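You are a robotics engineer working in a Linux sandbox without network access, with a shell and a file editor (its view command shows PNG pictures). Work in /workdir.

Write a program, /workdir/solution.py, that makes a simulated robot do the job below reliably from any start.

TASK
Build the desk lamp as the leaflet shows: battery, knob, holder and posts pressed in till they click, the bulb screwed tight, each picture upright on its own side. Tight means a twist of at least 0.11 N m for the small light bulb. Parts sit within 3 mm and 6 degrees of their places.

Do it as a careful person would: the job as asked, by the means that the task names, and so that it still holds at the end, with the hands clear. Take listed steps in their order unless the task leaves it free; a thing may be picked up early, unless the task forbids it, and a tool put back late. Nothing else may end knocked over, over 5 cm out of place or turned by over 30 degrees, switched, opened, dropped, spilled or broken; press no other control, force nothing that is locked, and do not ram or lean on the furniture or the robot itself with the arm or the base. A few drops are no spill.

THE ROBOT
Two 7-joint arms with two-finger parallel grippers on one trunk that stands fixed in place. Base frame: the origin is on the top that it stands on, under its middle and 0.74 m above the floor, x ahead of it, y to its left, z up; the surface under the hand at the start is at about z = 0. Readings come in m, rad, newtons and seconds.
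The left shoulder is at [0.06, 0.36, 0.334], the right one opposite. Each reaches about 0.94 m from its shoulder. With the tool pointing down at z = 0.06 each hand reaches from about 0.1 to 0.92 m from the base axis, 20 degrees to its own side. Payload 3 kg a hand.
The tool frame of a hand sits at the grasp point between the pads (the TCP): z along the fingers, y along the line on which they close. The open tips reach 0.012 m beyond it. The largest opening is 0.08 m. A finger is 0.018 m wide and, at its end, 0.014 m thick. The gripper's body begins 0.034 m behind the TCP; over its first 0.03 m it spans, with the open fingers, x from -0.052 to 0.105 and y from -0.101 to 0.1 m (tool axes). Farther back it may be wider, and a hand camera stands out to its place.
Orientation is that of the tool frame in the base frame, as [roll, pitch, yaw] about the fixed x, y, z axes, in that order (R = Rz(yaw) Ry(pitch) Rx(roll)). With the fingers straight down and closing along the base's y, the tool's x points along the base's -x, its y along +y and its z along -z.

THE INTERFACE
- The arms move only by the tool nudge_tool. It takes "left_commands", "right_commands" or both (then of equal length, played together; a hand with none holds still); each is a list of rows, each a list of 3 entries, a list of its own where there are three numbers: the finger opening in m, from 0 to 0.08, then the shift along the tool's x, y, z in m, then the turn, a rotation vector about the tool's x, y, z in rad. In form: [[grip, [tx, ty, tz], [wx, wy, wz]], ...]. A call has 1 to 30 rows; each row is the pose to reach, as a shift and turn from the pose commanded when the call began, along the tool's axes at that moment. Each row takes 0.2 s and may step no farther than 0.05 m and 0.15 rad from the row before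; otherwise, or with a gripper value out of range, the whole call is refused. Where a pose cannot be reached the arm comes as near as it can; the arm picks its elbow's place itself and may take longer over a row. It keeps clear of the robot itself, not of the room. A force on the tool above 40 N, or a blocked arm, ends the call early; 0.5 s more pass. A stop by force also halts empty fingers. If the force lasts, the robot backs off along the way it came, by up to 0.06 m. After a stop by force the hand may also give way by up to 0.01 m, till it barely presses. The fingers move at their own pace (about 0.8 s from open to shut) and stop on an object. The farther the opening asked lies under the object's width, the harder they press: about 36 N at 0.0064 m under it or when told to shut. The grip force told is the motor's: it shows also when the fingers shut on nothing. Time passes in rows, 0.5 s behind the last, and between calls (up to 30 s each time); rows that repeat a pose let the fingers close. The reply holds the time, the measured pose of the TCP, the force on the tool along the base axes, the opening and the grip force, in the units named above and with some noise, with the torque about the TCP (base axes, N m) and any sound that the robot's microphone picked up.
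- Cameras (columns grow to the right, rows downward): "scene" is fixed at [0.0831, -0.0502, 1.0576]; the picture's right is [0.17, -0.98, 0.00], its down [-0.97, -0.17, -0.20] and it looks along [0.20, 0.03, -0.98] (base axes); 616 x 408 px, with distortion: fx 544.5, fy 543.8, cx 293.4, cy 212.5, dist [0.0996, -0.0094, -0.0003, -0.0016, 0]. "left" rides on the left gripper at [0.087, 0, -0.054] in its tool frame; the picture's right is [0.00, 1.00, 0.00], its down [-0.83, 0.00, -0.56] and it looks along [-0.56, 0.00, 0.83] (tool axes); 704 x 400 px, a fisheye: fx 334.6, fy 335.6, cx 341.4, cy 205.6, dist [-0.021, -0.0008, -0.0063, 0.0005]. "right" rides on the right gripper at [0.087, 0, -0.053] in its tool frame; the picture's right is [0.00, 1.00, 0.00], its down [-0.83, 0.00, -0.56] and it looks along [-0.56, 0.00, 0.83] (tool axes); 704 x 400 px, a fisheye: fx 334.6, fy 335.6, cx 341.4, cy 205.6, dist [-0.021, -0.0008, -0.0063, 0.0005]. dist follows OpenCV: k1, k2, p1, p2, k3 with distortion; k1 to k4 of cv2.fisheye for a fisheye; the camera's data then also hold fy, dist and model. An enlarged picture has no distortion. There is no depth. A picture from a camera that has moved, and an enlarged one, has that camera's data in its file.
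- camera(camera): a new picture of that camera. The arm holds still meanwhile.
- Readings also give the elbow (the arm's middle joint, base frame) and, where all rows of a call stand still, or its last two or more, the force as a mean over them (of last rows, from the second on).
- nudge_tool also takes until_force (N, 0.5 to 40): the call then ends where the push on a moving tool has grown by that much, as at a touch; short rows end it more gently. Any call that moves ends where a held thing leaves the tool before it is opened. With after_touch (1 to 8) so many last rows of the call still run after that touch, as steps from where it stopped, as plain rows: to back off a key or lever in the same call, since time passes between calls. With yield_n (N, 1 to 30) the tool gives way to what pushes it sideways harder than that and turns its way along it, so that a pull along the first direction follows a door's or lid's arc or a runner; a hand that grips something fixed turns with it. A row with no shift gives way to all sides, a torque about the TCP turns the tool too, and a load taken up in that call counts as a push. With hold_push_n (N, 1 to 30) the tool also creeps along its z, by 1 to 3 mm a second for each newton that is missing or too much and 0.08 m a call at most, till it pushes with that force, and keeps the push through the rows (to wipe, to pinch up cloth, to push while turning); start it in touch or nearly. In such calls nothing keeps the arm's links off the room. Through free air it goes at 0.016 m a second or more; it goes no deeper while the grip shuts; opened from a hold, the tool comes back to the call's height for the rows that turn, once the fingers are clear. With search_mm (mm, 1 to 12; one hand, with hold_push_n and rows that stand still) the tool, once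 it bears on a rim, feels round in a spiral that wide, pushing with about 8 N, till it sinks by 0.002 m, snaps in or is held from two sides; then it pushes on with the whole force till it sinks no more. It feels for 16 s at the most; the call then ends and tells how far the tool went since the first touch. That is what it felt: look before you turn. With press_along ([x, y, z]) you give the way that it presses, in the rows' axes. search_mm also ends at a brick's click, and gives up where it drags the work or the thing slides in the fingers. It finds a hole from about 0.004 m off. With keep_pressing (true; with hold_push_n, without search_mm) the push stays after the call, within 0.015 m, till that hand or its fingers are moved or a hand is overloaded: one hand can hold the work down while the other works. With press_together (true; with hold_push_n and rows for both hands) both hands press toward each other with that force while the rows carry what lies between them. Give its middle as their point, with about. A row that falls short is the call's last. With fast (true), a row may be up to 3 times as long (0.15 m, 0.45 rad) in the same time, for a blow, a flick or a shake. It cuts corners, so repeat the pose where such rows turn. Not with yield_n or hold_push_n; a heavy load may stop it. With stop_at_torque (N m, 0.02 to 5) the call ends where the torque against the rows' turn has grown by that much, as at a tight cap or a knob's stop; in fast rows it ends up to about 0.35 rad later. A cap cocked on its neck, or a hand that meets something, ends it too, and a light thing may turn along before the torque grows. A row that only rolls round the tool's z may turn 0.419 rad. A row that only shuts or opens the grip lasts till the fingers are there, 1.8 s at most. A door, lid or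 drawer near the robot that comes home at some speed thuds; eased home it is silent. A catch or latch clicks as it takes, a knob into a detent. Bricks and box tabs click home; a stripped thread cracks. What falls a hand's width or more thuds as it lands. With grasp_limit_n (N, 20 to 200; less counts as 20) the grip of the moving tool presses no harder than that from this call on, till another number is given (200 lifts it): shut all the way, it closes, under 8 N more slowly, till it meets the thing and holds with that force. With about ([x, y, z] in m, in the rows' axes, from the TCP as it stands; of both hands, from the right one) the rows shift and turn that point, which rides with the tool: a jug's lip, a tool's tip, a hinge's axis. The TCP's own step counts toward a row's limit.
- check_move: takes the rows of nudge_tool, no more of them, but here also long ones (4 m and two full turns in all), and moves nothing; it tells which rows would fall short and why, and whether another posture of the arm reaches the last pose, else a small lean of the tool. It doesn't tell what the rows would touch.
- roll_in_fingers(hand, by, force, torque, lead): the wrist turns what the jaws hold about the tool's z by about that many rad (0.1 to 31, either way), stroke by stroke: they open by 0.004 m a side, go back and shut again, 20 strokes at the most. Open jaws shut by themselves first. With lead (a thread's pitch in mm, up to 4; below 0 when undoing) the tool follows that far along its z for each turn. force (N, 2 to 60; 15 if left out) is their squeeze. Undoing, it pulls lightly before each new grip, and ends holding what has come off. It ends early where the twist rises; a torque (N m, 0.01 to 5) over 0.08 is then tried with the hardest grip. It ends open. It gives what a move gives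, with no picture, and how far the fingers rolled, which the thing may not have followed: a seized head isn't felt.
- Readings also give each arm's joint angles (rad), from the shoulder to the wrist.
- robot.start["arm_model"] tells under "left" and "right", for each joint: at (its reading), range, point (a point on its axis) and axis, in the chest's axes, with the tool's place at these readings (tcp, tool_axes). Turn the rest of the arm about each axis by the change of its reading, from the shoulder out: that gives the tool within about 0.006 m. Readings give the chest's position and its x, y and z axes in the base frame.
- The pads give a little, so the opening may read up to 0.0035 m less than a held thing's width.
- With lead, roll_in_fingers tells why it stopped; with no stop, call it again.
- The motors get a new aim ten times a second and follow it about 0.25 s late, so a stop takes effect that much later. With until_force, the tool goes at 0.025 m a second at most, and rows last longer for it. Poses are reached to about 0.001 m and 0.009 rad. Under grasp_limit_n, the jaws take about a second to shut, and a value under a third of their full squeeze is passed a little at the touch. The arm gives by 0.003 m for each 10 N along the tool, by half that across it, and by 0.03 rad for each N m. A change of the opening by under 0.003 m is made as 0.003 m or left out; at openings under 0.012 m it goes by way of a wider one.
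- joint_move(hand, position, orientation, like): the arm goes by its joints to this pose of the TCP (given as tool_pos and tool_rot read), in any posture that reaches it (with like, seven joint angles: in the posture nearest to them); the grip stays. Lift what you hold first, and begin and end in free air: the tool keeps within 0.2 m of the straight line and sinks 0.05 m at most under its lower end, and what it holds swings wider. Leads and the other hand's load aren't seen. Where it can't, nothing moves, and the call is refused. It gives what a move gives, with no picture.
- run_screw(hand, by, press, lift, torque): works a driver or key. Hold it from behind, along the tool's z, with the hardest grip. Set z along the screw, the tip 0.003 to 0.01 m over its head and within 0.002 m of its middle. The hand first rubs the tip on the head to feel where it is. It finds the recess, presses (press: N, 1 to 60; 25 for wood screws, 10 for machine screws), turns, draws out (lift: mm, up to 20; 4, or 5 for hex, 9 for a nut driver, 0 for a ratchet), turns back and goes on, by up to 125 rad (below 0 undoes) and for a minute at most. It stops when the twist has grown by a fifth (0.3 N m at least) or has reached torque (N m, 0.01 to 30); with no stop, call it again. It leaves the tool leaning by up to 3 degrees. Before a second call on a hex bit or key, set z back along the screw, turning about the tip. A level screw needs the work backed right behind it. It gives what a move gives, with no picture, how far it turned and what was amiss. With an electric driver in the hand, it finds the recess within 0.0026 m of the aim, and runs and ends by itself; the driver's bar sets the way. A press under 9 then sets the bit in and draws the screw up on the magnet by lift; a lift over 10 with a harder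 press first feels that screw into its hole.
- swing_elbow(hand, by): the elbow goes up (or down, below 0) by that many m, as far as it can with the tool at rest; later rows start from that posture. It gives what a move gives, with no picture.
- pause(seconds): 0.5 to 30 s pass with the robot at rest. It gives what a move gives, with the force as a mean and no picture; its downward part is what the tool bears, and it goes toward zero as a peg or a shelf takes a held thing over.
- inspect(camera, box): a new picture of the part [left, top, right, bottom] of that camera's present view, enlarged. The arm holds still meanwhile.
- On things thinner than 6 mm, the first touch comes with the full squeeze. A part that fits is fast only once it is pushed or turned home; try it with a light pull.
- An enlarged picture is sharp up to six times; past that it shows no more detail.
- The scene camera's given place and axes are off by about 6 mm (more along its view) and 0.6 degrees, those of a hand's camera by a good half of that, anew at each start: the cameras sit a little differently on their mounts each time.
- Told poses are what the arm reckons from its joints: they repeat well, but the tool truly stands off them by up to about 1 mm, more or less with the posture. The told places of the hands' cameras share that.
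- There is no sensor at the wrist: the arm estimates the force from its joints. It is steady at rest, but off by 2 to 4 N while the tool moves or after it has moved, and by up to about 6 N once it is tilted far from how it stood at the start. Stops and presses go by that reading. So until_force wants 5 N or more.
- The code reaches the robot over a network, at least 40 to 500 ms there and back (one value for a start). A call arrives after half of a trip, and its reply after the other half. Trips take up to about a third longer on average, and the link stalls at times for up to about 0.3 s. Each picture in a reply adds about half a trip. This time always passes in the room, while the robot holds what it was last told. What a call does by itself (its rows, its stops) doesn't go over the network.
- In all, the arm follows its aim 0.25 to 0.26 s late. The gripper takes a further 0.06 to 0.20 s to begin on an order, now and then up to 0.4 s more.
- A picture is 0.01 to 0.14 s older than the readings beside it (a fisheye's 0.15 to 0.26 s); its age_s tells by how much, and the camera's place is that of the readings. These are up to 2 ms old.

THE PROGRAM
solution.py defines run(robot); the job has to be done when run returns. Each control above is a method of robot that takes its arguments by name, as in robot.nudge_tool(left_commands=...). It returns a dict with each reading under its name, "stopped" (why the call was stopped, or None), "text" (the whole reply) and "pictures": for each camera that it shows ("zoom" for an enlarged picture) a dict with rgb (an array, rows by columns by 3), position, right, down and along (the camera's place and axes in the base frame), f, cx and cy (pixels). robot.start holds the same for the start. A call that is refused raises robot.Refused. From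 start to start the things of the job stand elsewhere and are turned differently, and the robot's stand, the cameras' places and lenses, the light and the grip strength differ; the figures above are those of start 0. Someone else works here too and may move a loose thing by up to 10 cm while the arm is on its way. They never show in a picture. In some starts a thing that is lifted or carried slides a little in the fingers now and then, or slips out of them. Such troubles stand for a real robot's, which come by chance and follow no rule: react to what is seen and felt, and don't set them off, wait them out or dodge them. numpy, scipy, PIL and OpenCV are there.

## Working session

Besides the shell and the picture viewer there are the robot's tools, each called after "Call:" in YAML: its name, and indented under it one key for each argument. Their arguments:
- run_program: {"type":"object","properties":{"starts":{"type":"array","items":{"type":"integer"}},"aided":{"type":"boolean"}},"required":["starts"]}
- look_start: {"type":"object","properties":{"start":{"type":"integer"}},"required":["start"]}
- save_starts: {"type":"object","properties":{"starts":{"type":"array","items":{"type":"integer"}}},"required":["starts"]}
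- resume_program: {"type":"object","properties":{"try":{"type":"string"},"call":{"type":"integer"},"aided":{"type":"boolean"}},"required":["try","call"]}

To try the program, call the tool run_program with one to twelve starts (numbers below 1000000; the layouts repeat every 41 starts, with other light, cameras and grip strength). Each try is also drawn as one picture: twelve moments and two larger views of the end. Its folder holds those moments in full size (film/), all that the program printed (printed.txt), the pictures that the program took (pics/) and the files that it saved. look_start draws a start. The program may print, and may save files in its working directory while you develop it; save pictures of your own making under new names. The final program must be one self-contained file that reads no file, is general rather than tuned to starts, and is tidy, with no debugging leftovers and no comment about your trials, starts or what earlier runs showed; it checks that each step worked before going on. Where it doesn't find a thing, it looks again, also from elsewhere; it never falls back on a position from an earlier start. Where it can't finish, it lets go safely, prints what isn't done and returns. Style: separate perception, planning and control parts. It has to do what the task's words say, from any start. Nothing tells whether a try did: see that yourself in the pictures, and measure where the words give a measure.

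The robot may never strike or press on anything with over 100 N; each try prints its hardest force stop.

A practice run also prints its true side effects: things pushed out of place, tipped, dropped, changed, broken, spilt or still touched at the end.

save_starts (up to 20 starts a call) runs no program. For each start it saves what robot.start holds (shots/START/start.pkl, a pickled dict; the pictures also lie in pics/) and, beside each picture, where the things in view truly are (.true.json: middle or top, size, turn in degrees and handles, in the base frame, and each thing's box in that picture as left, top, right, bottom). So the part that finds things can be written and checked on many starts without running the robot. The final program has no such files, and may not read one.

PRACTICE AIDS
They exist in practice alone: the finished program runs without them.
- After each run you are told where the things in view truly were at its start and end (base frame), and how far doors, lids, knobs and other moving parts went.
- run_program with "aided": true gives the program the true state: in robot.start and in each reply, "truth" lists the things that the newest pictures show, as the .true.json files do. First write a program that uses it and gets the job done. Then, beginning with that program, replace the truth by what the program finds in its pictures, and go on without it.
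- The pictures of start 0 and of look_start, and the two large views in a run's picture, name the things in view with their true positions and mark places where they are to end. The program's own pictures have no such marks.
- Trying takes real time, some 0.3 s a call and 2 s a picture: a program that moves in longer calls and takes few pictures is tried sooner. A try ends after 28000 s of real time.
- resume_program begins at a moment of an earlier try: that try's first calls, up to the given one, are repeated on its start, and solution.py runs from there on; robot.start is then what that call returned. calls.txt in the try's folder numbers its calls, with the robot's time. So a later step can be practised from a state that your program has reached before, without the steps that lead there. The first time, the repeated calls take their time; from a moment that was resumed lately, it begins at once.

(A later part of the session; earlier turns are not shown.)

Call:
run_program:
  starts: [0,1,2,3,4,5]
  aided: true

```text
start 0: the program crashed; ended at 134 s after 64 calls; force stops 0; side effects: none; picture: runs/015_start0/film.png
truly, at the start (base frame, m): lamp base middle [0.305, 0.003, 0.018], turned 52.0 degrees; green tree panel middle [0.414, 0.423, 0.059], turned -86.0 degrees; blue rocket panel middle [0.427, 0.259, 0.059], turned -86.0 degrees; yellow star panel middle [0.433, 0.178, 0.059], turned -86.0 degrees; red heart panel middle [0.418, 0.341, 0.059], turned -86.0 degrees; lamp roof middle [0.231, 0.255, 0.012], turned 115.0 degrees; corner post middle [0.356, -0.197, 0.072], turned -97.0 degrees; corner post middle [0.349, -0.249, 0.072], turned -97.0 degrees; corner post middle [0.343, -0.3, 0.072], turned -97.0 degrees;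 corner post middle [0.337, -0.352, 0.072], turned -97.0 degrees; bulb holder middle [0.471, 0.008, 0.014], turned 163.0 degrees; small light bulb middle [0.495, -0.146, 0.014], turned -75.0 degrees; lamp battery middle [0.079, -0.183, 0.009], turned 120.0 degrees; dimmer knob middle [0.419, -0.277, 0.009], turned -51.0 degrees; lamp leaflet middle [0.652, -0.013, 0.133], turned -90.0 degrees; lamp parts stand middle [0.311, -0.27, 0.009], turned -97.0 degrees
truly, at the end (base frame, m): lamp base middle [0.305, 0.003, 0.018], turned 52.0 degrees; green tree panel middle [0.414, 0.423, 0.059], turned -86.0 degrees; blue rocket panel middle [0.427, 0.259, 0.059], turned -86.0 degrees; yellow star panel middle [0.433, 0.178, 0.059], turned -86.0 degrees; red heart panel middle [0.418, 0.341, 0.059], turned -86.0 degrees; lamp roof middle [0.231, 0.255, 0.012], turned 115.0 degrees; corner post middle [0.356, -0.197, 0.072], turned -97.0 degrees; corner post middle [0.349, -0.249, 0.072], turned -97.0 degrees; corner post middle [0.343, -0.3, 0.072], turned -97.0 degrees; corner post middle [0.337, -0.352, 0.072], turned -97.0 degrees; bulb holder middle [0.471, 0.008, 0.014], turned 163.0 degrees; small light bulb middle [0.495, -0.146, 0.014], turned -75.0 degrees; lamp battery middle [0.079, -0.183, 0.009], turned 120.0 degrees; dimmer knob middle [0.419, -0.277, 0.009], turned -51.0 degrees; panel stand middle [0.422, 0.3, 0.01], turned -86.0 degrees
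   
  53   92.3 travel    right joint_move [ 330.2 -341.9  470.2] F [-1.4  2.1 -1.2] Mz 0.03 w 80.1 g 0    
  54   94.4 travel    left  joint_move [378.3 101.1 456.1] F [-0.2  1.2  3.1] Mz -0.23 w 80.1 g 0    
  55   95.6 rest      left  pause      [378.1 101.1 456.1] F [-0.4  1.1  3.2] Mz -0.23 w 80.1 g 0    
  57   97.7 travel    left  joint_move [369.8 332.  457.6] F [1.5 0.5 3.6] Mz 0.09 w 80.1 g 0    
  58   98.9 rest      left  pause      [369.9 331.6 457.6] F [1.5 0.5 3.5] Mz 0.09 w 80.1 g 0    
  60  126.8 travel    left  joint_move [330.1 342.3 470. ] F [0.1 2.  0.2] Mz 0.09 w 80.1 g 0    
  61  129.4 travel    right joint_move [422.  -86.  421.2] F [-1.  -0.1  1. ] Mz 0.13 w 80.1 g 0    
  62  132.0 travel    right joint_move [247.6 221.9 278.1] F [-0.9 -0.7  0.1] Mz -0.08 w 80.1 g 0    
  63  133.2 rest      right pause      [247.6 221.9 278. ] F [-1.  -0.6  0. ] Mz -0.07 w 80.1 g 0    
     fit 9 (call 64) read_rack RACK match 0.62 moved [-0.01 -0.06 -0.18  4.19  1.68  0.31]
===== battery after call 64 cpu 37 real 158
Setback: there is no way on with the battery
Setback: there is no way on with the battery
Setback: there is no way on with the battery
Setback: there is no way on with the battery
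Setback: there is no way on with the battery
Setback: there is no way on with the battery
Setback: there is no way on with the battery
Setback: there is no way on with the battery
Setback: there is no way on with the battery
Setback: there is no way on with the battery
Setback: there is no way on with the battery
Setback: there is no way on with the battery
Setback: there is no way on with the battery
Setback: there is no way on with the battery
Setback: there is no way on with the battery
Setback: there is no way on with the battery
Setback: there is no way on with the battery
Setback: there is no way on with the battery
Setback: there is no way on with the battery
Setback: there is no way on with the battery
Traceback (most recent call last):
  File "solution.py", line 1837, in run
    builder.fit(part)
    ~~~~~~~~~~~^^^^^^
  File "solution.py", line 1900, in _fit
    return _fit0(self, part)
  File "solution.py", line 1830, in fit
    raise Setback(f"the {part.name} couldn't be fitted")
<run_path>.Setback: the battery couldn't be fitted

start 1: the program crashed; ended at 525 s after 283 calls; force stops 0; side effects: lp bulb is still touched; picture: runs/015_start1/film.png
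truly, at the start (base frame, m): lamp base middle [0.264, 0.076, 0.018], turned 99.0 degrees; green tree panel middle [0.413, 0.489, 0.059], turned -95.0 degrees; blue rocket panel middle [0.4, 0.326, 0.059], turned -95.0 degrees; yellow star panel middle [0.393, 0.244, 0.059], turned -95.0 degrees; red heart panel middle [0.404, 0.408, 0.059], turned -95.0 degrees; lamp roof middle [0.215, 0.332, 0.012], turned 157.0 degrees; corner post middle [0.438, -0.087, 0.072], turned -90.0 degrees; corner post middle [0.438, -0.139, 0.072], turned -90.0 degrees; corner post middle [0.438, -0.191, 0.072], turned -90.0 degrees; corner post middle [0.438, -0.243, 0.072], turned -90.0 degrees; bulb holder middle [0.504, -0.019, 0.014], turned 105.0 degrees; small light bulb middle [0.48, 0.089, 0.014], turned -61.0 degrees; lamp battery middle [0.25, 0.191, 0.009], turned 160.0 degrees; dimmer knob middle [0.171, -0.101, 0.009], turned 165.0 degrees; panel stand middle [0.402, 0.367, 0.01], turned -95.0 degrees; lamp leaflet middle [0.66, 0.11, 0.133], turned -90.0 degrees
truly, at the end (base frame, m): lamp base middle [0.264, 0.076, 0.018], turned 98.0 degrees; green tree panel middle [0.413, 0.489, 0.059], turned -95.0 degrees; blue rocket panel middle [0.4, 0.326, 0.059], turned -95.0 degrees; yellow star panel middle [0.393, 0.244, 0.059], turned -95.0 degrees; red heart panel middle [0.404, 0.408, 0.059], turned -95.0 degrees; lamp roof middle [0.215, 0.332, 0.012], turned 157.0 degrees; corner post middle [0.438, -0.087, 0.072], turned -90.0 degrees; corner post middle [0.438, -0.139, 0.072], turned -90.0 degrees; corner post middle [0.438, -0.191, 0.072], turned -90.0 degrees; corner post middle [0.438, -0.243, 0.072], turned -90.0 degrees; bulb holder middle [0.234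, 0.072, 0.028], turned 4.0 degrees; small light bulb middle [0.468, 0.066, 0.158], turned 45.0 degrees; lamp battery middle [0.325, 0.06, 0.029], turned 99.0 degrees; dimmer knob middle [0.316, 0.12, 0.033], turned 146.0 degrees; lamp leaflet middle [0.66, 0.11, 0.133], turned -90.0 degrees; lamp parts stand middle [0.403, -0.165, 0.009], turned -90.0 degrees
l_force': 10.0}  
 275  513.4 rest      left  pause      [484.3 120.2 189.8] F [-1.1  0.7  1.4] Mz 0.12 w 12.4 g 32    
 276  514.7 hand_over left  nudge_tool [482.4  79.4 144.2] F [-1.9  1.5  1.2] Mz 0.13 w 12.4 g 32 rows 3 [ 0.07 -0.54 60.39 -4.28  0.02  2.36]   
 277  517.5 travel    right joint_move [ 463.7 -274.5  491.9] F [ 1.   1.1 -5.9] Mz 0.02 w 37.6 g 0    
 278  519.9 travel    right joint_move [426.3  36.5 233.9] F [ 0.3 -0.6 -2.1] Mz 0.00 w 37.6 g 0    
 279  521.4 travel    right nudge_tool [426.3  36.7 214.6] F [ 1.7 -2.5 -2.2] Mz 0.17 w 37.6 g 0 rows 1 [11.14  7.85 14.63  0.    0.    0.  ] {'until_force': 10.0}  
 280  522.5 set_grip  right nudge_tool [426.3  36.6 214.5] F [ 1.8 -2.1 -2.5] Mz 0.14 w 59.6 g 0 rows 1 [0. 0. 0. 0. 0. 0.]   
 281  523.6 rest      right pause      [426.3  36.6 214.5] F [ 1.7 -2.3 -2.1] Mz 0.15 w 59.6 g 0    
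     fit 62 (call 282) gauge BULB match 0.43 moved [-0.01 -0.06  0.4   0.34  2.1  -0.15]
     fit 63 (call 282) gauge BULB match 0.51 moved [ 0.15 -0.05  0.28  0.19  0.98 -0.35]
     fit 64 (call 282) gauge BULB match 0.48 moved [ 0.05 -0.06  0.03  0.21  1.04 -0.34]
     fit 65 (call 283) hand_over BULB match 0.20 moved [ 0.83 -0.11 -1.18 -0.97  1.44 -0.03]
Setback: the right camera doesn't make out the bulb
Setback: there is no way on with the bulb
Setback: there is no way on with the bulb
Setback: there is no way on with the bulb
Setback: there is no way on with the bulb
Setback: there is no way on with the bulb
Setback: there is no way on with the bulb
Setback: there is no way on with the bulb
Setback: there is no way on with the bulb
Setback: there is no way on with the bulb
Setback: there is no way on with the bulb
Setback: there is no way on with the bulb
Setback: there is no way on with the bulb
Setback: there is no way on with the bulb
Setback: there is no way on with the bulb
Setback: there is no way on with the bulb
Setback: there is no way on with the bulb
Traceback (most recent call last):
  File "solution.py", line 1837, in run
    builder.fit(part)
    ~~~~~~~~~~~^^^^^^
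  File "solution.py", line 1900, in _fit
    return _fit0(self, part)
  File "solution.py", line 1830, in fit
    raise Setback(f"the {part.name} couldn't be fitted")
<run_path>.Setback: the bulb couldn't be fitted

start 2: the program crashed; ended at 1515 s after 543 calls; force stops 0; side effects: lp holder is still touched; picture: runs/015_start2/film.png
truly, at the start (base frame, m): lamp base middle [0.399, 0.085, 0.018], turned 65.0 degrees; green tree panel middle [0.357, 0.521, 0.059], turned -69.0 degrees; blue rocket panel middle [0.417, 0.368, 0.059], turned -69.0 degrees; yellow star panel middle [0.446, 0.291, 0.059], turned -69.0 degrees; red heart panel middle [0.384, 0.443, 0.059], turned -69.0 degrees; lamp roof middle [0.154, 0.131, 0.012], turned 5.0 degrees; corner post middle [0.411, -0.078, 0.072], turned -86.0 degrees; corner post middle [0.415, -0.13, 0.072], turned -86.0 degrees; corner post middle [0.419, -0.182, 0.072], turned -86.0 degrees; corner post middle [0.423, -0.233, 0.072], turned -86.0 degrees; bulb holder middle [0.486, -0.076, 0.014], turned -110.0 degrees; small light bulb middle [0.591, -0.213, 0.014], turned -6.0 degrees; lamp battery middle [0.244, -0.077, 0.009], turned 35.0 degrees; dimmer knob middle [0.215, -0.215, 0.009], turned 90.0 degrees; lamp leaflet middle [0.635, 0.152, 0.133], turned -89.0 degrees; lamp parts stand middle [0.382, -0.158, 0.009], turned -86.0 degrees
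truly, at the end (base frame, m): lamp base middle [0.309, 0.353, 0.433], turned -113.0 degrees; green tree panel middle [0.357, 0.521, 0.059], turned -69.0 degrees; blue rocket panel middle [0.417, 0.368, 0.059], turned -69.0 degrees; yellow star panel middle [0.446, 0.291, 0.059], turned -69.0 degrees; red heart panel middle [0.384, 0.443, 0.059], turned -69.0 degrees; lamp roof middle [0.154, 0.131, 0.012], turned 5.0 degrees; corner post middle [0.411, -0.078, 0.072], turned -86.0 degrees; corner post middle [0.415, -0.13, 0.072], turned -86.0 degrees; corner post middle [0.419, -0.182, 0.072], turned -86.0 degrees; corner post middle [0.423, -0.233, 0.072], turned -86.0 degrees; bulb holder middle [0.334, 0.342, 0.455], turned -23.0 degrees; small light bulb middle [0.591, -0.213, 0.014], turned -6.0 degrees; lamp parts stand middle [0.382, -0.158, 0.009], turned -86.0 degrees
ght pause      [ 373.7 -168.3  444.2] F [-0.6  1.5 -0.3] Mz 0.13 w 37.8 g 0    
Setback: not found: base
 520 1450.8 travel    right joint_move [ 374.5 -245.5  463.5] F [2.3 2.4 0.8] Mz 0.19 w 37.8 g 0    
 521 1451.9 rest      right pause      [ 374.5 -245.5  463.5] F [2.2 2.2 0.7] Mz 0.19 w 37.8 g 0    
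 523 1454.5 travel    right joint_move [381.6 -46.5 463.8] F [0.  1.2 0.7] Mz 0.13 w 37.8 g 0    
 524 1455.7 rest      right pause      [381.6 -46.5 463.7] F [0.  1.1 0.7] Mz 0.13 w 37.8 g 0    
 526 1457.6 travel    right joint_move [381.  104.4 463.5] F [1.5 1.  0.3] Mz 0.13 w 37.8 g 0    
 527 1458.7 rest      right pause      [381.4 103.7 463.8] F [1.6 1.  0.3] Mz 0.12 w 37.8 g 0    
 529 1485.8 travel    right joint_move [334.9 -26.9 348.3] F [2.4 1.4 0.4] Mz 0.26 w 37.8 g 0    
 530 1488.6 travel    right joint_move [ 212.6 -132.8  265.4] F [ 2.8  3.1 -1.6] Mz 0.52 w 37.8 g 0    
 531 1490.7 travel    right joint_move [264.4 -20.3 287.9] F [ 2.6  0.7 -2.7] Mz 0.03 w 37.8 g 0    
 532 1492.9 travel    right joint_move [206.5 180.  408.1] F [1.5 1.7 0.1] Mz 0.08 w 37.8 g 0    
 533 1494.1 rest      right pause      [206.3 179.9 407.8] F [1.9 1.9 0. ] Mz 0.09 w 37.8 g 0    
 535 1501.5 travel    right joint_move [327.5  54.1 373.3] F [-0.9  2.5  0.4] Mz -0.01 w 37.8 g 0    
 536 1503.4 travel    right joint_move [ 396.4 -101.6  335.2] F [-0.8  3.7  1.3] Mz 0.10 w 37.8 g 0    
 537 1505.3 travel    right joint_move [ 402.  -269.5  299.4] F [1.9 2.  2.7] Mz -0.11 w 37.8 g 0    
 538 1507.7 travel    right joint_move [ 198.7 -194.5  456.6] F [-0.8  0.3  0.1] Mz 0.10 w 37.8 g 0    
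 539 1508.9 rest      right pause      [ 198.8 -194.6  456.5] F [-0.8  0.4  0.2] Mz 0.11 w 37.8 g 0    
 541 1513.5 travel    right joint_move [ 373.7 -168.1  444.8] F [-0.9  2.4  0.6] Mz 0.03 w 37.8 g 0    
 542 1514.7 rest      right pause      [ 373.7 -168.3  444.7] F [-0.6  2.4  0. ] Mz 0.10 w 37.8 g 0    
Setback: not found: base
Traceback (most recent call last):
  File "solution.py", line 1837, in run
    builder.fit(part)
    ~~~~~~~~~~~^^^^^^
  File "solution.py", line 1900, in _fit
    return _fit0(self, part)
  File "solution.py", line 1830, in fit
    raise Setback(f"the {part.name} couldn't be fitted")
<run_path>.Setback: the holder couldn't be fitted

start 3: the program crashed; ended at 189 s after 101 calls; force stops 0; side effects: lp battery is still touched; picture: runs/015_start3/film.png
truly, at the start (base frame, m): lamp base middle [0.368, 0.014, 0.018], turned -93.0 degrees; green tree panel middle [0.483, 0.397, 0.059], turned -92.0 degrees; blue rocket panel middle [0.477, 0.233, 0.059], turned -92.0 degrees; yellow star panel middle [0.473, 0.151, 0.059], turned -92.0 degrees; red heart panel middle [0.477, 0.315, 0.059], turned -92.0 degrees; lamp roof middle [0.186, 0.211, 0.012], turned -62.0 degrees; corner post middle [0.368, -0.208, 0.072], turned -83.0 degrees; corner post middle [0.375, -0.259, 0.072], turned -83.0 degrees; corner post middle [0.382, -0.311, 0.072], turned -83.0 degrees; corner post middle [0.389, -0.363, 0.072], turned -83.0 degrees; bulb holder middle [0.139, -0.006, 0.014], turned -157.0 degrees; small light bulb middle [0.467, -0.2, 0.014], turned 25.0 degrees; lamp battery middle [0.344, -0.086, 0.009], turned -7.0 degrees; dimmer knob middle [0.188, -0.145, 0.009], turned 165.0 degrees; lamp leaflet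 middle [0.645, 0.046, 0.133], turned -91.0 degrees; panel stand middle [0.477, 0.274, 0.01], turned -92.0 degrees
truly, at the end (base frame, m): lamp base middle [0.368, 0.015, 0.018], turned -93.0 degrees; green tree panel middle [0.483, 0.397, 0.059], turned -92.0 degrees; blue rocket panel middle [0.477, 0.233, 0.059], turned -92.0 degrees; yellow star panel middle [0.473, 0.151, 0.059], turned -92.0 degrees; red heart panel middle [0.477, 0.315, 0.059], turned -92.0 degrees; lamp roof middle [0.186, 0.211, 0.012], turned -62.0 degrees; corner post middle [0.368, -0.208, 0.072], turned -83.0 degrees; corner post middle [0.375, -0.259, 0.072], turned -83.0 degrees; corner post middle [0.382, -0.311, 0.072], turned -83.0 degrees; corner post middle [0.389, -0.363, 0.072], turned -83.0 degrees; bulb holder middle [0.139, -0.006, 0.014], turned -157.0 degrees; small light bulb middle [0.467, -0.2, 0.014], turned 25.0 degrees; lamp battery middle [0.312, 0.04, 0.05], turned -93.0 degrees; dimmer knob middle [0.188, -0.145, 0.009], turned 165.0 degrees; panel stand middle [0.477, 0.274, 0.01], turned -92.0 degrees; lamp leaflet middle [0.645, 0.046, 0.133], turned -91.0 degrees
  95  181.8 rest      left  pause      [312.9  41.3  41.8] F [-0.3 -1.4 -1.7] Mz -0.09 w 25.8 g 30    
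  96  184.6 seat      left  nudge_tool [312.6  41.5  35.1] F [-0.2 -2.3 -1.2] Mz -0.04 w 28.7 g 29 rows 11 [ 0.47 -0.86 20.87 -0.16 -3.38 -0.84] {'until_force': 32.0}  stopped in row 11 (left hand): force
  97  185.6 rest      left  pause      [312.5  41.3  35.6] F [-0.3 -2.3 -1.2] Mz -0.04 w 28.7 g 29    
  98  186.4 relax     left  nudge_tool [312.5  41.3  35.6] F [-0.3 -2.3 -1.3] Mz -0.04 w 28.7 g 29 rows 1 [-0.21 -0.09 -0.5   0.01 -2.02  1.98]   
  99  187.4 rest      left  pause      [312.5  41.3  35.6] F [-0.2 -2.4 -1.3] Mz -0.04 w 28.7 g 29    
     fit 19 (call 100) gauge BATTERY match 0.24 moved [-0.15 -0.01 -0.49 -0.82  6.88 -0.29]
     fit 20 (call 100) gauge BATTERY match 0.35 moved [ 0.07 -0.02  0.41 -0.06  5.83  3.03]
     fit 21 (call 100) gauge BATTERY match 0.36 moved [  0.26  -0.2   -0.16  -0.43 -17.55   9.24]
 101  189.1 seat      left  nudge_tool [312.1  38.3  49.2] F [-0.9 -3.3 -2.3] Mz -0.08 w 28.9 g 29 rows 2 [  -3.02   -0.16  -13.32    1.98 -176.2    -4.93]   
Setback: the battery didn't go in
Setback: there is no way on with the battery
Setback: there is no way on with the battery
Setback: there is no way on with the battery
Setback: there is no way on with the battery
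Setback: there is no way on with the battery
Setback: there is no way on with the battery
Setback: there is no way on with the battery
Setback: there is no way on with the battery
Setback: there is no way on with the battery
Setback: there is no way on with the battery
Setback: there is no way on with the battery
Setback: there is no way on with the battery
Setback: there is no way on with the battery
Setback: there is no way on with the battery
Setback: there is no way on with the battery
Setback: there is no way on with the battery
Setback: there is no way on with the battery
Setback: there is no way on with the battery
Traceback (most recent call last):
  File "solution.py", line 1837, in run
    builder.fit(part)
    ~~~~~~~~~~~^^^^^^
  File "solution.py", line 1900, in _fit
    return _fit0(self, part)
  File "solution.py", line 1830, in fit
    raise Setback(f"the {part.name} couldn't be fitted")
<run_path>.Setback: the battery couldn't be fitted

start 4: the program crashed; ended at 2517 s after 1003 calls; force stops 0; side effects: lp rocket is still touched; picture: runs/015_start4/film.png
truly, at the start (base frame, m): lamp base middle [0.303, 0.127, 0.018], turned -87.0 degrees; green tree panel middle [0.377, 0.49, 0.059], turned -62.0 degrees; blue rocket panel middle [0.453, 0.344, 0.059], turned -62.0 degrees; yellow star panel middle [0.491, 0.272, 0.059], turned -62.0 degrees; red heart panel middle [0.412, 0.416, 0.059], turned -62.0 degrees; lamp roof middle [0.215, 0.295, 0.012], turned 97.0 degrees; corner post middle [0.426, -0.045, 0.072], turned -94.0 degrees; corner post middle [0.422, -0.097, 0.072], turned -94.0 degrees; corner post middle [0.418, -0.149, 0.072], turned -94.0 degrees; corner post middle [0.415, -0.201, 0.072], turned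 -94.0 degrees; bulb holder middle [0.509, 0.016, 0.014], turned -92.0 degrees; small light bulb middle [0.534, -0.187, 0.014], turned 13.0 degrees; lamp battery middle [0.136, 0.099, 0.009], turned -39.0 degrees; dimmer knob middle [0.185, 0.003, 0.009], turned 147.0 degrees; lamp leaflet middle [0.661, 0.07, 0.133], turned -91.0 degrees; panel stand middle [0.432, 0.38, 0.01], turned -62.0 degrees
truly, at the end (base frame, m): lamp base middle [0.303, 0.129, 0.018], turned -90.0 degrees; green tree panel middle [0.373, 0.129, 0.075], turned -90.0 degrees; blue rocket panel middle [0.343, 0.341, 0.426], turned 0.0 degrees; yellow star panel middle [0.489, 0.271, 0.059], turned -62.0 degrees; red heart panel middle [0.413, 0.416, 0.059], turned -62.0 degrees; lamp roof middle [0.215, 0.295, 0.012], turned 97.0 degrees; corner post middle [0.373, 0.169, 0.074], turned 180.0 degrees; corner post middle [0.373, 0.089, 0.074], turned -90.0 degrees; corner post middle [0.293, 0.169, 0.074], turned -91.0 degrees; corner post middle [0.293, 0.089, 0.074], turned 0.0 degrees; bulb holder middle [0.333, 0.129, 0.028], turned 177.0 degrees; small light bulb middle [0.333, 0.129, 0.061], turned -180.0 degrees; lamp battery middle [0.245, 0.154, 0.029], turned -90.0 degrees; dimmer knob middle [0.245, 0.093, 0.033], turned -123.0 degrees; lamp parts stand middle [0.385, -0.12, 0.009], turned -94.0 degrees
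 436.4] F [ 0.1 -0.2  1. ] Mz 0.04 w 26.8 g 0    
Setback: not found: base
 980 2447.6 travel    right joint_move [ 373.4 -251.4  455.4] F [-0.7 -2.4  1.1] Mz -0.29 w 26.8 g 0    
 981 2449.0 rest      right pause      [ 373.3 -251.5  455.4] F [-1.2 -1.9  1.3] Mz -0.16 w 26.8 g 0    
 983 2451.6 travel    right joint_move [381.9 -51.1 455.6] F [ 1.5 -0.5  1.2] Mz -0.10 w 26.8 g 0    
 984 2452.9 rest      right pause      [381.8 -51.  455.3] F [ 1.5 -0.4  1. ] Mz -0.16 w 26.8 g 0    
 986 2455.2 travel    right joint_move [381.7  99.1 454.6] F [ 0.1 -3.2  1.4] Mz -0.05 w 26.8 g 0    
 987 2456.6 rest      right pause      [381.7  98.8 454.8] F [ 0.4 -2.6  1.6] Mz -0.06 w 26.8 g 0    
 989 2483.1 travel    right joint_move [331.2 -32.7 340.4] F [-0.1 -2.6  2.1] Mz -0.10 w 26.8 g 0    
 990 2486.1 travel    right joint_move [ 206.4 -136.4  259.1] F [-1.4 -5.   0.4] Mz -0.42 w 26.8 g 0    
 991 2488.4 travel    right joint_move [259.6 -23.7 280.9] F [-1.1 -2.5  1.9] Mz -0.22 w 26.8 g 0    
 992 2490.8 travel    right joint_move [200.6 178.7 400.5] F [ 1.7 -1.4 -0.1] Mz 0.01 w 26.8 g 0    
 993 2492.1 rest      right pause      [200.8 178.4 400.4] F [ 2.1 -1.4  0.6] Mz -0.11 w 26.8 g 0    
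 995 2502.1 travel    right joint_move [322.6  54.6 366.4] F [0.3 0.4 1.2] Mz -0.11 w 26.8 g 0    
 996 2504.2 travel    right joint_move [ 393.2 -100.3  328.1] F [2.4 0.9 2.6] Mz -0.09 w 26.8 g 0    
 997 2506.3 travel    right joint_move [ 400.3 -268.   293.1] F [ 0.1 -0.5  3.5] Mz 0.10 w 26.8 g 0    
 998 2508.6 travel    right joint_move [ 203.3 -192.8  448.3] F [2.8 0.1 2.9] Mz -0.11 w 26.8 g 0    
 999 2510.0 rest      right pause      [ 203.7 -193.   448.4] F [2.8 0.1 2.8] Mz -0.11 w 26.8 g 0    
1001 2515.0 travel    right joint_move [ 369.2 -172.   436.8] F [ 0.3 -0.8  1.9] Mz 0.07 w 26.8 g 0    
1002 2516.4 rest      right pause      [ 369.1 -172.   436.8] F [ 0.4 -0.9  1.9] Mz 0.07 w 26.8 g 0    
Setback: not found: base
Traceback (most recent call last):
  File "solution.py", line 1837, in run
    builder.fit(part)
    ~~~~~~~~~~~^^^^^^
  File "solution.py", line 1900, in _fit
    return _fit0(self, part)
  File "solution.py", line 1830, in fit
    raise Setback(f"the {part.name} couldn't be fitted")
<run_path>.Setback: the rocket couldn't be fitted

start 5: the program crashed; ended at 2206 s after 945 calls; force stops 0; side effects: lp rocket is still touched; picture: runs/015_start5/film.png
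truly, at the start (base frame, m): lamp base middle [0.293, 0.072, 0.018], turned -94.0 degrees; green tree panel middle [0.413, 0.505, 0.059], turned -82.0 degrees; blue rocket panel middle [0.436, 0.342, 0.059], turned -82.0 degrees; yellow star panel middle [0.447, 0.261, 0.059], turned -82.0 degrees; red heart panel middle [0.422, 0.423, 0.059], turned -82.0 degrees; lamp roof middle [0.293, 0.35, 0.012], turned -15.0 degrees; corner post middle [0.4, -0.076, 0.072], turned -79.0 degrees; corner post middle [0.41, -0.127, 0.072], turned -79.0 degrees; corner post middle [0.42, -0.178, 0.072], turned -79.0 degrees; corner post middle [0.43, -0.229, 0.072], turned -79.0 degrees; bulb holder middle [0.143, -0.081, 0.014], turned 28.0 degrees; small light bulb middle [0.454, 0.1, 0.014], turned -79.0 degrees; lamp battery middle [0.529, -0.141, 0.009], turned 69.0 degrees; dimmer knob middle [0.144, -0.006, 0.009], turned -73.0 degrees; lamp leaflet middle [0.633, 0.154, 0.133], turned -87.0 degrees; lamp parts stand middle [0.381, -0.16, 0.009], turned -79.0 degrees
truly, at the end (base frame, m): lamp base middle [0.292, 0.072, 0.018], turned -93.0 degrees; green tree panel middle [0.362, 0.068, 0.075], turned -93.0 degrees; blue rocket panel middle [0.343, 0.342, 0.426], turned 0.0 degrees; yellow star panel middle [0.446, 0.261, 0.059], turned -82.0 degrees; red heart panel middle [0.423, 0.423, 0.059], turned -82.0 degrees; lamp roof middle [0.293, 0.35, 0.012], turned -15.0 degrees; corner post middle [0.364, 0.109, 0.074], turned -93.0 degrees; corner post middle [0.36, 0.029, 0.074], turned 177.0 degrees; corner post middle [0.284, 0.113, 0.074], turned -93.0 degrees; corner post middle [0.28, 0.033, 0.074], turned -93.0 degrees; bulb holder middle [0.322, 0.071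, 0.028], turned -6.0 degrees; small light bulb middle [0.322, 0.071, 0.061], turned -136.0 degrees; lamp battery middle [0.235, 0.1, 0.029], turned -93.0 degrees; dimmer knob middle [0.232, 0.04, 0.033], turned -135.0 degrees; lamp parts stand middle [0.381, -0.16, 0.009], turned -79.0 degrees
  441.5] F [ 2.7 -1.7  0.9] Mz -0.04 w 26.5 g 0    
Setback: not found: base
 922 2142.2 travel    right joint_move [ 370.5 -250.1  461.9] F [2.6 0.  1.7] Mz -0.28 w 26.5 g 0    
 923 2143.3 rest      right pause      [ 370.4 -250.1  461.8] F [2.5 0.1 1.6] Mz -0.28 w 26.5 g 0    
 925 2145.2 travel    right joint_move [378.  -50.3 461.1] F [ 3.2 -1.1  0.6] Mz -0.15 w 26.5 g 0    
 926 2146.3 rest      right pause      [377.7 -50.2 461.1] F [ 3.  -1.   0.6] Mz -0.14 w 26.5 g 0    
 928 2148.8 travel    right joint_move [378.5  99.1 461.3] F [ 2.9 -0.5  1.3] Mz -0.12 w 26.5 g 0    
 929 2149.9 rest      right pause      [378.4  99.1 461.3] F [ 2.9 -0.6  1.3] Mz -0.11 w 26.5 g 0    
 931 2175.6 travel    right joint_move [331.  -29.9 345.4] F [ 2.9 -0.7  2.5] Mz -0.22 w 26.5 g 0    
 932 2178.4 travel    right joint_move [ 210.2 -132.2  262. ] F [ 3.6 -0.8  2.5] Mz -0.23 w 26.5 g 0    
 933 2180.4 travel    right joint_move [260.9 -17.8 283.3] F [ 2.2 -0.3  0.1] Mz -0.34 w 26.5 g 0    
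 934 2182.5 travel    right joint_move [202.1 183.5 405.5] F [ 3.7 -1.1  0.1] Mz 0.04 w 26.5 g 0    
 935 2183.6 rest      right pause      [202.3 183.2 405.4] F [ 3.6 -1.2  0.1] Mz 0.01 w 26.5 g 0    
 937 2193.3 travel    right joint_move [326.1  57.9 369.6] F [ 2.8 -0.6  1.3] Mz 0.01 w 26.5 g 0    
 938 2195.2 travel    right joint_move [396.3 -99.9 331.3] F [2.6 0.5 1.5] Mz -0.14 w 26.5 g 0    
 939 2197.1 travel    right joint_move [ 402.8 -269.3  295.9] F [2.6 1.2 1.2] Mz -0.21 w 26.5 g 0    
 940 2199.3 travel    right joint_move [ 202.9 -197.9  453.1] F [ 3.6 -0.2  2. ] Mz -0.31 w 26.5 g 0    
 941 2200.4 rest      right pause      [ 203.3 -197.9  453.2] F [ 3.6 -0.2  1.9] Mz -0.32 w 26.5 g 0    
 943 2204.9 travel    right joint_move [ 368.  -167.1  441.4] F [ 1.9 -0.7  0. ] Mz -0.04 w 26.5 g 0    
 944 2206.0 rest      right pause      [ 368.  -167.1  441.3] F [ 1.8 -0.7  0. ] Mz -0.02 w 26.5 g 0    
Setback: not found: base
Traceback (most recent call last):
  File "solution.py", line 1837, in run
    builder.fit(part)
    ~~~~~~~~~~~^^^^^^
  File "solution.py", line 1900, in _fit
    return _fit0(self, part)
  File "solution.py", line 1830, in fit
    raise Setback(f"the {part.name} couldn't be fitted")
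<run_path>.Setback: the rocket couldn't be fitted
```

```bash
cd /workdir; sort -k3 -n -t' ' /tmp/mon.txt | grep Mem | awk '{print $3}' | sort -n | tail -1; pkill -f "sleep 60"; cat > dev/log.sh <<'EOF'
#!/bin/bash
# usage: log.sh run first-call last-call     (or: log.sh run  -> setbacks only)
f=/workdir/runs/$1/log.txt; [ -f $f ] || f=/workdir/runs/$1/printed.txt
if [ -z "$2" ]; then awk '/^ *[0-9]+ +[0-9.]+ /{c=$1} /^Setback|^=====|Error/{ if ($0!=p) printf "[%s] %s; ", c, ($1=="=====" ? $2 $3 : $0); p=$0}' $f | sed 's/Setback: //g; s/after//g' | cut -c1-${W:-900}; echo; exit; fi
awk -v a=$2 -v b=$3 '/^ *[0-9]+ +[0-9.]+ /{c=$1} c>=a && c<=b' $f | grep -v "${X:-joint_move.*g [0-9]* *$\|pause}" | sed -E 's/nudge_tool //; s/stopped in row ([0-9]+) \((left|right) hand\): /STOP\1 /g; s/the force on the tool changed by as much as was asked[^{]*/force /; s/\{.STOP[^,}]*//; s/ +/ /g; s/\[ /[/g; s/until_force/uf/; s/([0-9]\.[0-9])[0-9]+([] ])/\1\2/3g' | cut -c1-${W:-190}
EOF
for s in 1 2 3 4 5; do dev/log.sh 015_start$s; done; dev/log.sh 015_start3 76 101
```

```text
1162
[64] battery; [102] knob; [141] holder; [231] bulb; [281] the right camera doesn't make out the bulb; [281] there is no way on with the bulb; 

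[64] battery; [99] knob; [133] holder; [222] the holder didn't go in; [227] the base isn't where it was; [254] not found: base; 

[66] battery; [101] the battery didn't go in; [101] there is no way on with the battery; 

[65] battery; [100] knob; [139] holder; [239] bulb; [392] post1; [428] post2; [463] post3; [499] post4; [535] tree; [577] rocket; [609] the rocket met something over its seat; [622] the rocket panel can't be made out in the fingers; [630] the base isn't where it was; [673] not found: base; [688] the base isn't where it was; [714] not found: base; 

[64] battery; [103] knob; [135] holder; [200] bulb; [320] post1; [354] post2; [392] post3; [428] post4; [462] tree; [504] rocket; [536] the rocket met something over its seat; [565] the base isn't where it was; [608] not found: base; 

 76 156.0 close_on left [345.3 -85.7 13.1] F [0. -1. 1.9] Mz -0.06 w 38.1 g 0 rows 2 [-0.16 0.5 35.0 -5.6 -4.0 -1.2] {'uf': 8.0} 
 77 157.1 set_grip left [345.2 -85.5 12.8] F [-0.1 -1.2 1.8] Mz -0.05 w 25.8 g 29 rows 1 [0. 0. 0. 0. 0. 0.] 
 79 159.6 pick left [344.8 -85.2 57.7] F [2. 0.4 -1.3] Mz -0.21 w 25.8 g 29 rows 4 [0.13 -0.0 -45. 0. 0. 0. ] 
 80 161.4 travel left [344.6 -85.8 217.4] F [-1.4 -0.6 -2.2] Mz -0.24 w 25.8 g 29 rows 6 [0.47 -0.1 -160. 0. 0. 0. ] 
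 82 170.5 travel left [312.5 41.3 75.2] F [0.4 -1.8 -1.8] Mz -0.03 w 25.8 g 28 rows 6 [0.55 -0.7 140. 0. 0. 0. ] {'uf': 10.0} 
 fit 11 (call 84) locate BASE match 0.82 moved [0.27 0.9 1.7 1.3 -4. 4.1]
 fit 12 (call 85) gauge BATTERY match 0.82 moved [0.04 0.1 -0.3 -0.2 -8.0 -1.3]
 fit 13 (call 85) gauge BATTERY match 0.65 moved [-0.58 0.0 0.6 -0.8 -11. 1.0]
 fit 14 (call 85) gauge BATTERY match 0.82 moved [0.04 0.1 -0.3 -0.2 -8.0 -1.3]
 86 173.8 seat left [311.8 41.9 53.8] F [-0.5 -1.3 -0.7] Mz -0.07 w 25.8 g 29 rows 1 [0.54 -0.3 21.7 -1.7 5.7 -2.1] {'uf': 8.0} 
 fit 15 (call 88) locate BASE match 0.84 moved [-0.14 0.1 0.1 0.6 1.8 -0.7]
 fit 16 (call 89) gauge BATTERY match 0.81 moved [0.02 0.0 -0.0 -0.6 0.6 -1.6 ]
 fit 17 (call 89) gauge BATTERY match 0.82 moved [-3.01 0.0 1.7 -0.6 -57.6 -0.3 ]
 fit 18 (call 89) gauge BATTERY match 0.81 moved [0.02 0.0 -0.0 -0.6 0.6 -1.6 ]
 90 176.7 seat left [312. 41.5 44. ] F [-0.1 -1.2 -0.4] Mz -0.05 w 25.8 g 28 rows 1 [0.11 0.2 8.9 0.8 5.6 0.2] {'uf': 8.0} 
 92 178.5 seat left [312.9 41.7 43.2] F [0. -1.8 -1.9] Mz -0.12 w 25.8 g 29 rows 1 [0.39 0.1 1.2 0.8 -3.3 -0.8] 
 94 180.8 seat left [312.9 41.3 41.7] F [-0.1 -1.6 -1.5] Mz -0.09 w 25.8 g 29 rows 1 [0.16 -0.7 12.3 -0.1 -2.3 -0.8] {'uf': 8.0} STOP1 force
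 96 184.6 seat left [312.6 41.5 35.1] F [-0.2 -2.3 -1.2] Mz -0.04 w 28.7 g 29 rows 11 [0.47 -0.8 20.8 -0.1 -3.3 -0.8] {'uf': 32.0} STOP11 force
 98 186.4 relax left [312.5 41.3 35.6] F [-0.3 -2.3 -1.3] Mz -0.04 w 28.7 g 29 rows 1 [-0.21 -0.0 -0.5 0.0 -2.0 1.9] 
 fit 19 (call 100) gauge BATTERY match 0.24 moved [-0.15 -0.0 -0.4 -0.8 6.8 -0.2]
 fit 20 (call 100) gauge BATTERY match 0.35 moved [0.07 -0.0 0.4 -0.0 5.8 3.0]
 fit 21 (call 100) gauge BATTERY match 0.36 moved [0.26 -0.2 -0.1 -0.4 -17.5 9.2]
 101 189.1 seat left [312.1 38.3 49.2] F [-0.9 -3.3 -2.3] Mz -0.08 w 28.9 g 29 rows 2 [-3.02 -0.1 -13.3 1.9 -176.2 -4.9] 
Setback: the battery didn't go in
Setback: there is no way on with the battery
Setback: there is no way on with the battery
Setback: there is no way on with the battery
Setback: there is no way on with the battery
Setback: there is no way on with the battery
Setback: there is no way on with the battery
Setback: there is no way on with the battery
Setback: there is no way on with the battery
Setback: there is no way on with the battery
Setback: there is no way on with the battery
Setback: there is no way on with the battery
Setback: there is no way on with the battery
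Setback: there is no way on with the battery
Setback: there is no way on with the battery
Setback: there is no way on with the battery
Setback: there is no way on with the battery
Setback: there is no way on with the battery
Setback: there is no way on with the battery
Traceback (most recent call last):
 File "solution.py", line 1837, in run
 builder.fit(part)
 ~~~~~~~~~~~^^^^^^
 File "solution.py", line 1900, in _fit
 return _fit0(self, part)
 File "solution.py", line 1830, in fit
 raise Setback(f"the {part.name} couldn't be fitted")
<run_path>.Setback: the battery couldn't be fitted
```

```bash
cd /workdir/dev; python3 dw.py 015_start3 "[10,15,16,19]" 2 760; ./log.sh 015_start3 66 76; for s in 1 2 4 5; do X="NONE" ./log.sh 015_start$s 1 200 | grep -B3 -A1 "uf': 32" | grep -v pause | head -4; done
```

```text
 fit 9 (call 67) read_rack RACK match 0.53 moved [0.99 0.7 -0.0 4.1 -0.2 1.3]
===== battery after call 67 cpu 39 real 190
 70 149.0 travel left [342.6 -84.7 74.2] F [-0.6 -1.7 0.1] Mz -0.01 w 80.1 g 0 rows 6 [0.01 -0.0 140. 0. 0. 0. ] {'uf': 10.0} 
 71 150.2 set_grip left [342.6 -84.7 74.2] F [-0.6 -1.7 0.2] Mz -0.01 w 60.0 g 0 rows 1 [0. 0. 0. 0. 0. 0.] 
 fit 10 (call 73) locate BATTERY match 0.78 moved [2.59 -1.2 -0.6 -0.5 3.1 5.3]
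 74 153.0 close_on left [345.3 -86.2 48.2] F [-1.1 -1.6 0.9] Mz -0.07 w 38.1 g 0 rows 2 [-2.76 -0.8 25.8 2.5 4.9 -8.2] {'uf': 8.0} 
 76 156.0 close_on left [345.3 -85.7 13.1] F [0. -1. 1.9] Mz -0.06 w 38.1 g 0 rows 2 [-0.16 0.5 35.0 -5.6 -4.0 -1.2] {'uf': 8.0} 
 95 183.3 seat right [324.7 61.4 43.7] F [1.3 0.9 1.6] Mz 0.00 w 25.8 g 32 rows 1 [-0.76 0.7 12.0 -0.6 3.1 -1.9] {'uf': 8.0} STOP1 force
 97 187.0 seat right [325. 62. 36.6] F [-4.6 -9.4 26.7] Mz 0.13 w 26.0 g 32 rows 9 [-0.99 0.0 17.6 6.7 -5.9 7.0] {'uf': 32.0} {'heard': 'snap'} 
--
 134 249.8 seat left [317. 119.1 43.1] F [-0.2 1.2 1.2] Mz 0.28 w 21.6 g 32 rows 1 [4.31 -0.6 13.1 1.9 -4.3 0.5] {'uf': 8.0} STOP1 force
 92 191.1 seat left [441.1 37.8 40.7] F [0.2 0.8 -0.3] Mz -0.14 w 26.0 g 33 rows 1 [0.47 0.2 12.1 -3.0 1.0 5.5 ] {'uf': 8.0} STOP1 force
 94 195.0 seat left [440.9 37.5 33. ] F [-5.3 5.2 28.1] Mz 0.05 w 26.0 g 33 rows 10 [0.07 -0.4 19.0 -3.0 -0.9 5.5] {'uf': 32.0} {'heard': 'snap'} 
 93 202.6 seat left [243.8 148.8 45.1] F [-3.1 -0.2 -0.2] Mz -0.18 w 25.8 g 44 rows 1 [-6.05 -0.1 9.8 4.7 1.8 1.2] {'uf': 8.0} STOP1 force
 95 207.0 seat left [244.1 148.4 35.4] F [-3.6 -1.5 1.7] Mz -0.04 w 25.8 g 44 rows 11 [-10.75 -0.1 18.0 4.2 -0.1 2.1] {'uf': 32.0} {'heard': 'snap'} STOP11 force
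--
 132 269.9 seat right [245.2 88.6 40.7] F [0.9 -0.6 2.8] Mz -0.05 w 22.0 g 44 rows 1 [-0.66 -0.1 13.5 -0.6 0.0 -3.3] {'uf': 8.0} STOP1 force
 96 178.9 seat right [235.1 100.5 41.3] F [2.3 -2.3 0.4] Mz 0.01 w 25.7 g 44 rows 1 [-0.69 0.5 12.2 -5.4 1.8 5.3] {'uf': 8.0} STOP1 force
 98 183.2 seat right [235.2 101.1 32.4] F [2.2 -0.7 0. ] Mz -0.17 w 25.7 g 44 rows 11 [-0.28 0.0 20.8 -5.4 1.8 5.3] {'uf': 32.0} {'heard': 'snap'} STOP11 force
--
 193 328.6 seat right [320.5 71.2 47.6] F [2. -0.8 -0.8] Mz -0.05 w 26.0 g 44 rows 1 [0.19 -0.4 14.2 2.3 -0.6 3.5] {'uf': 8.0} STOP1 force
```

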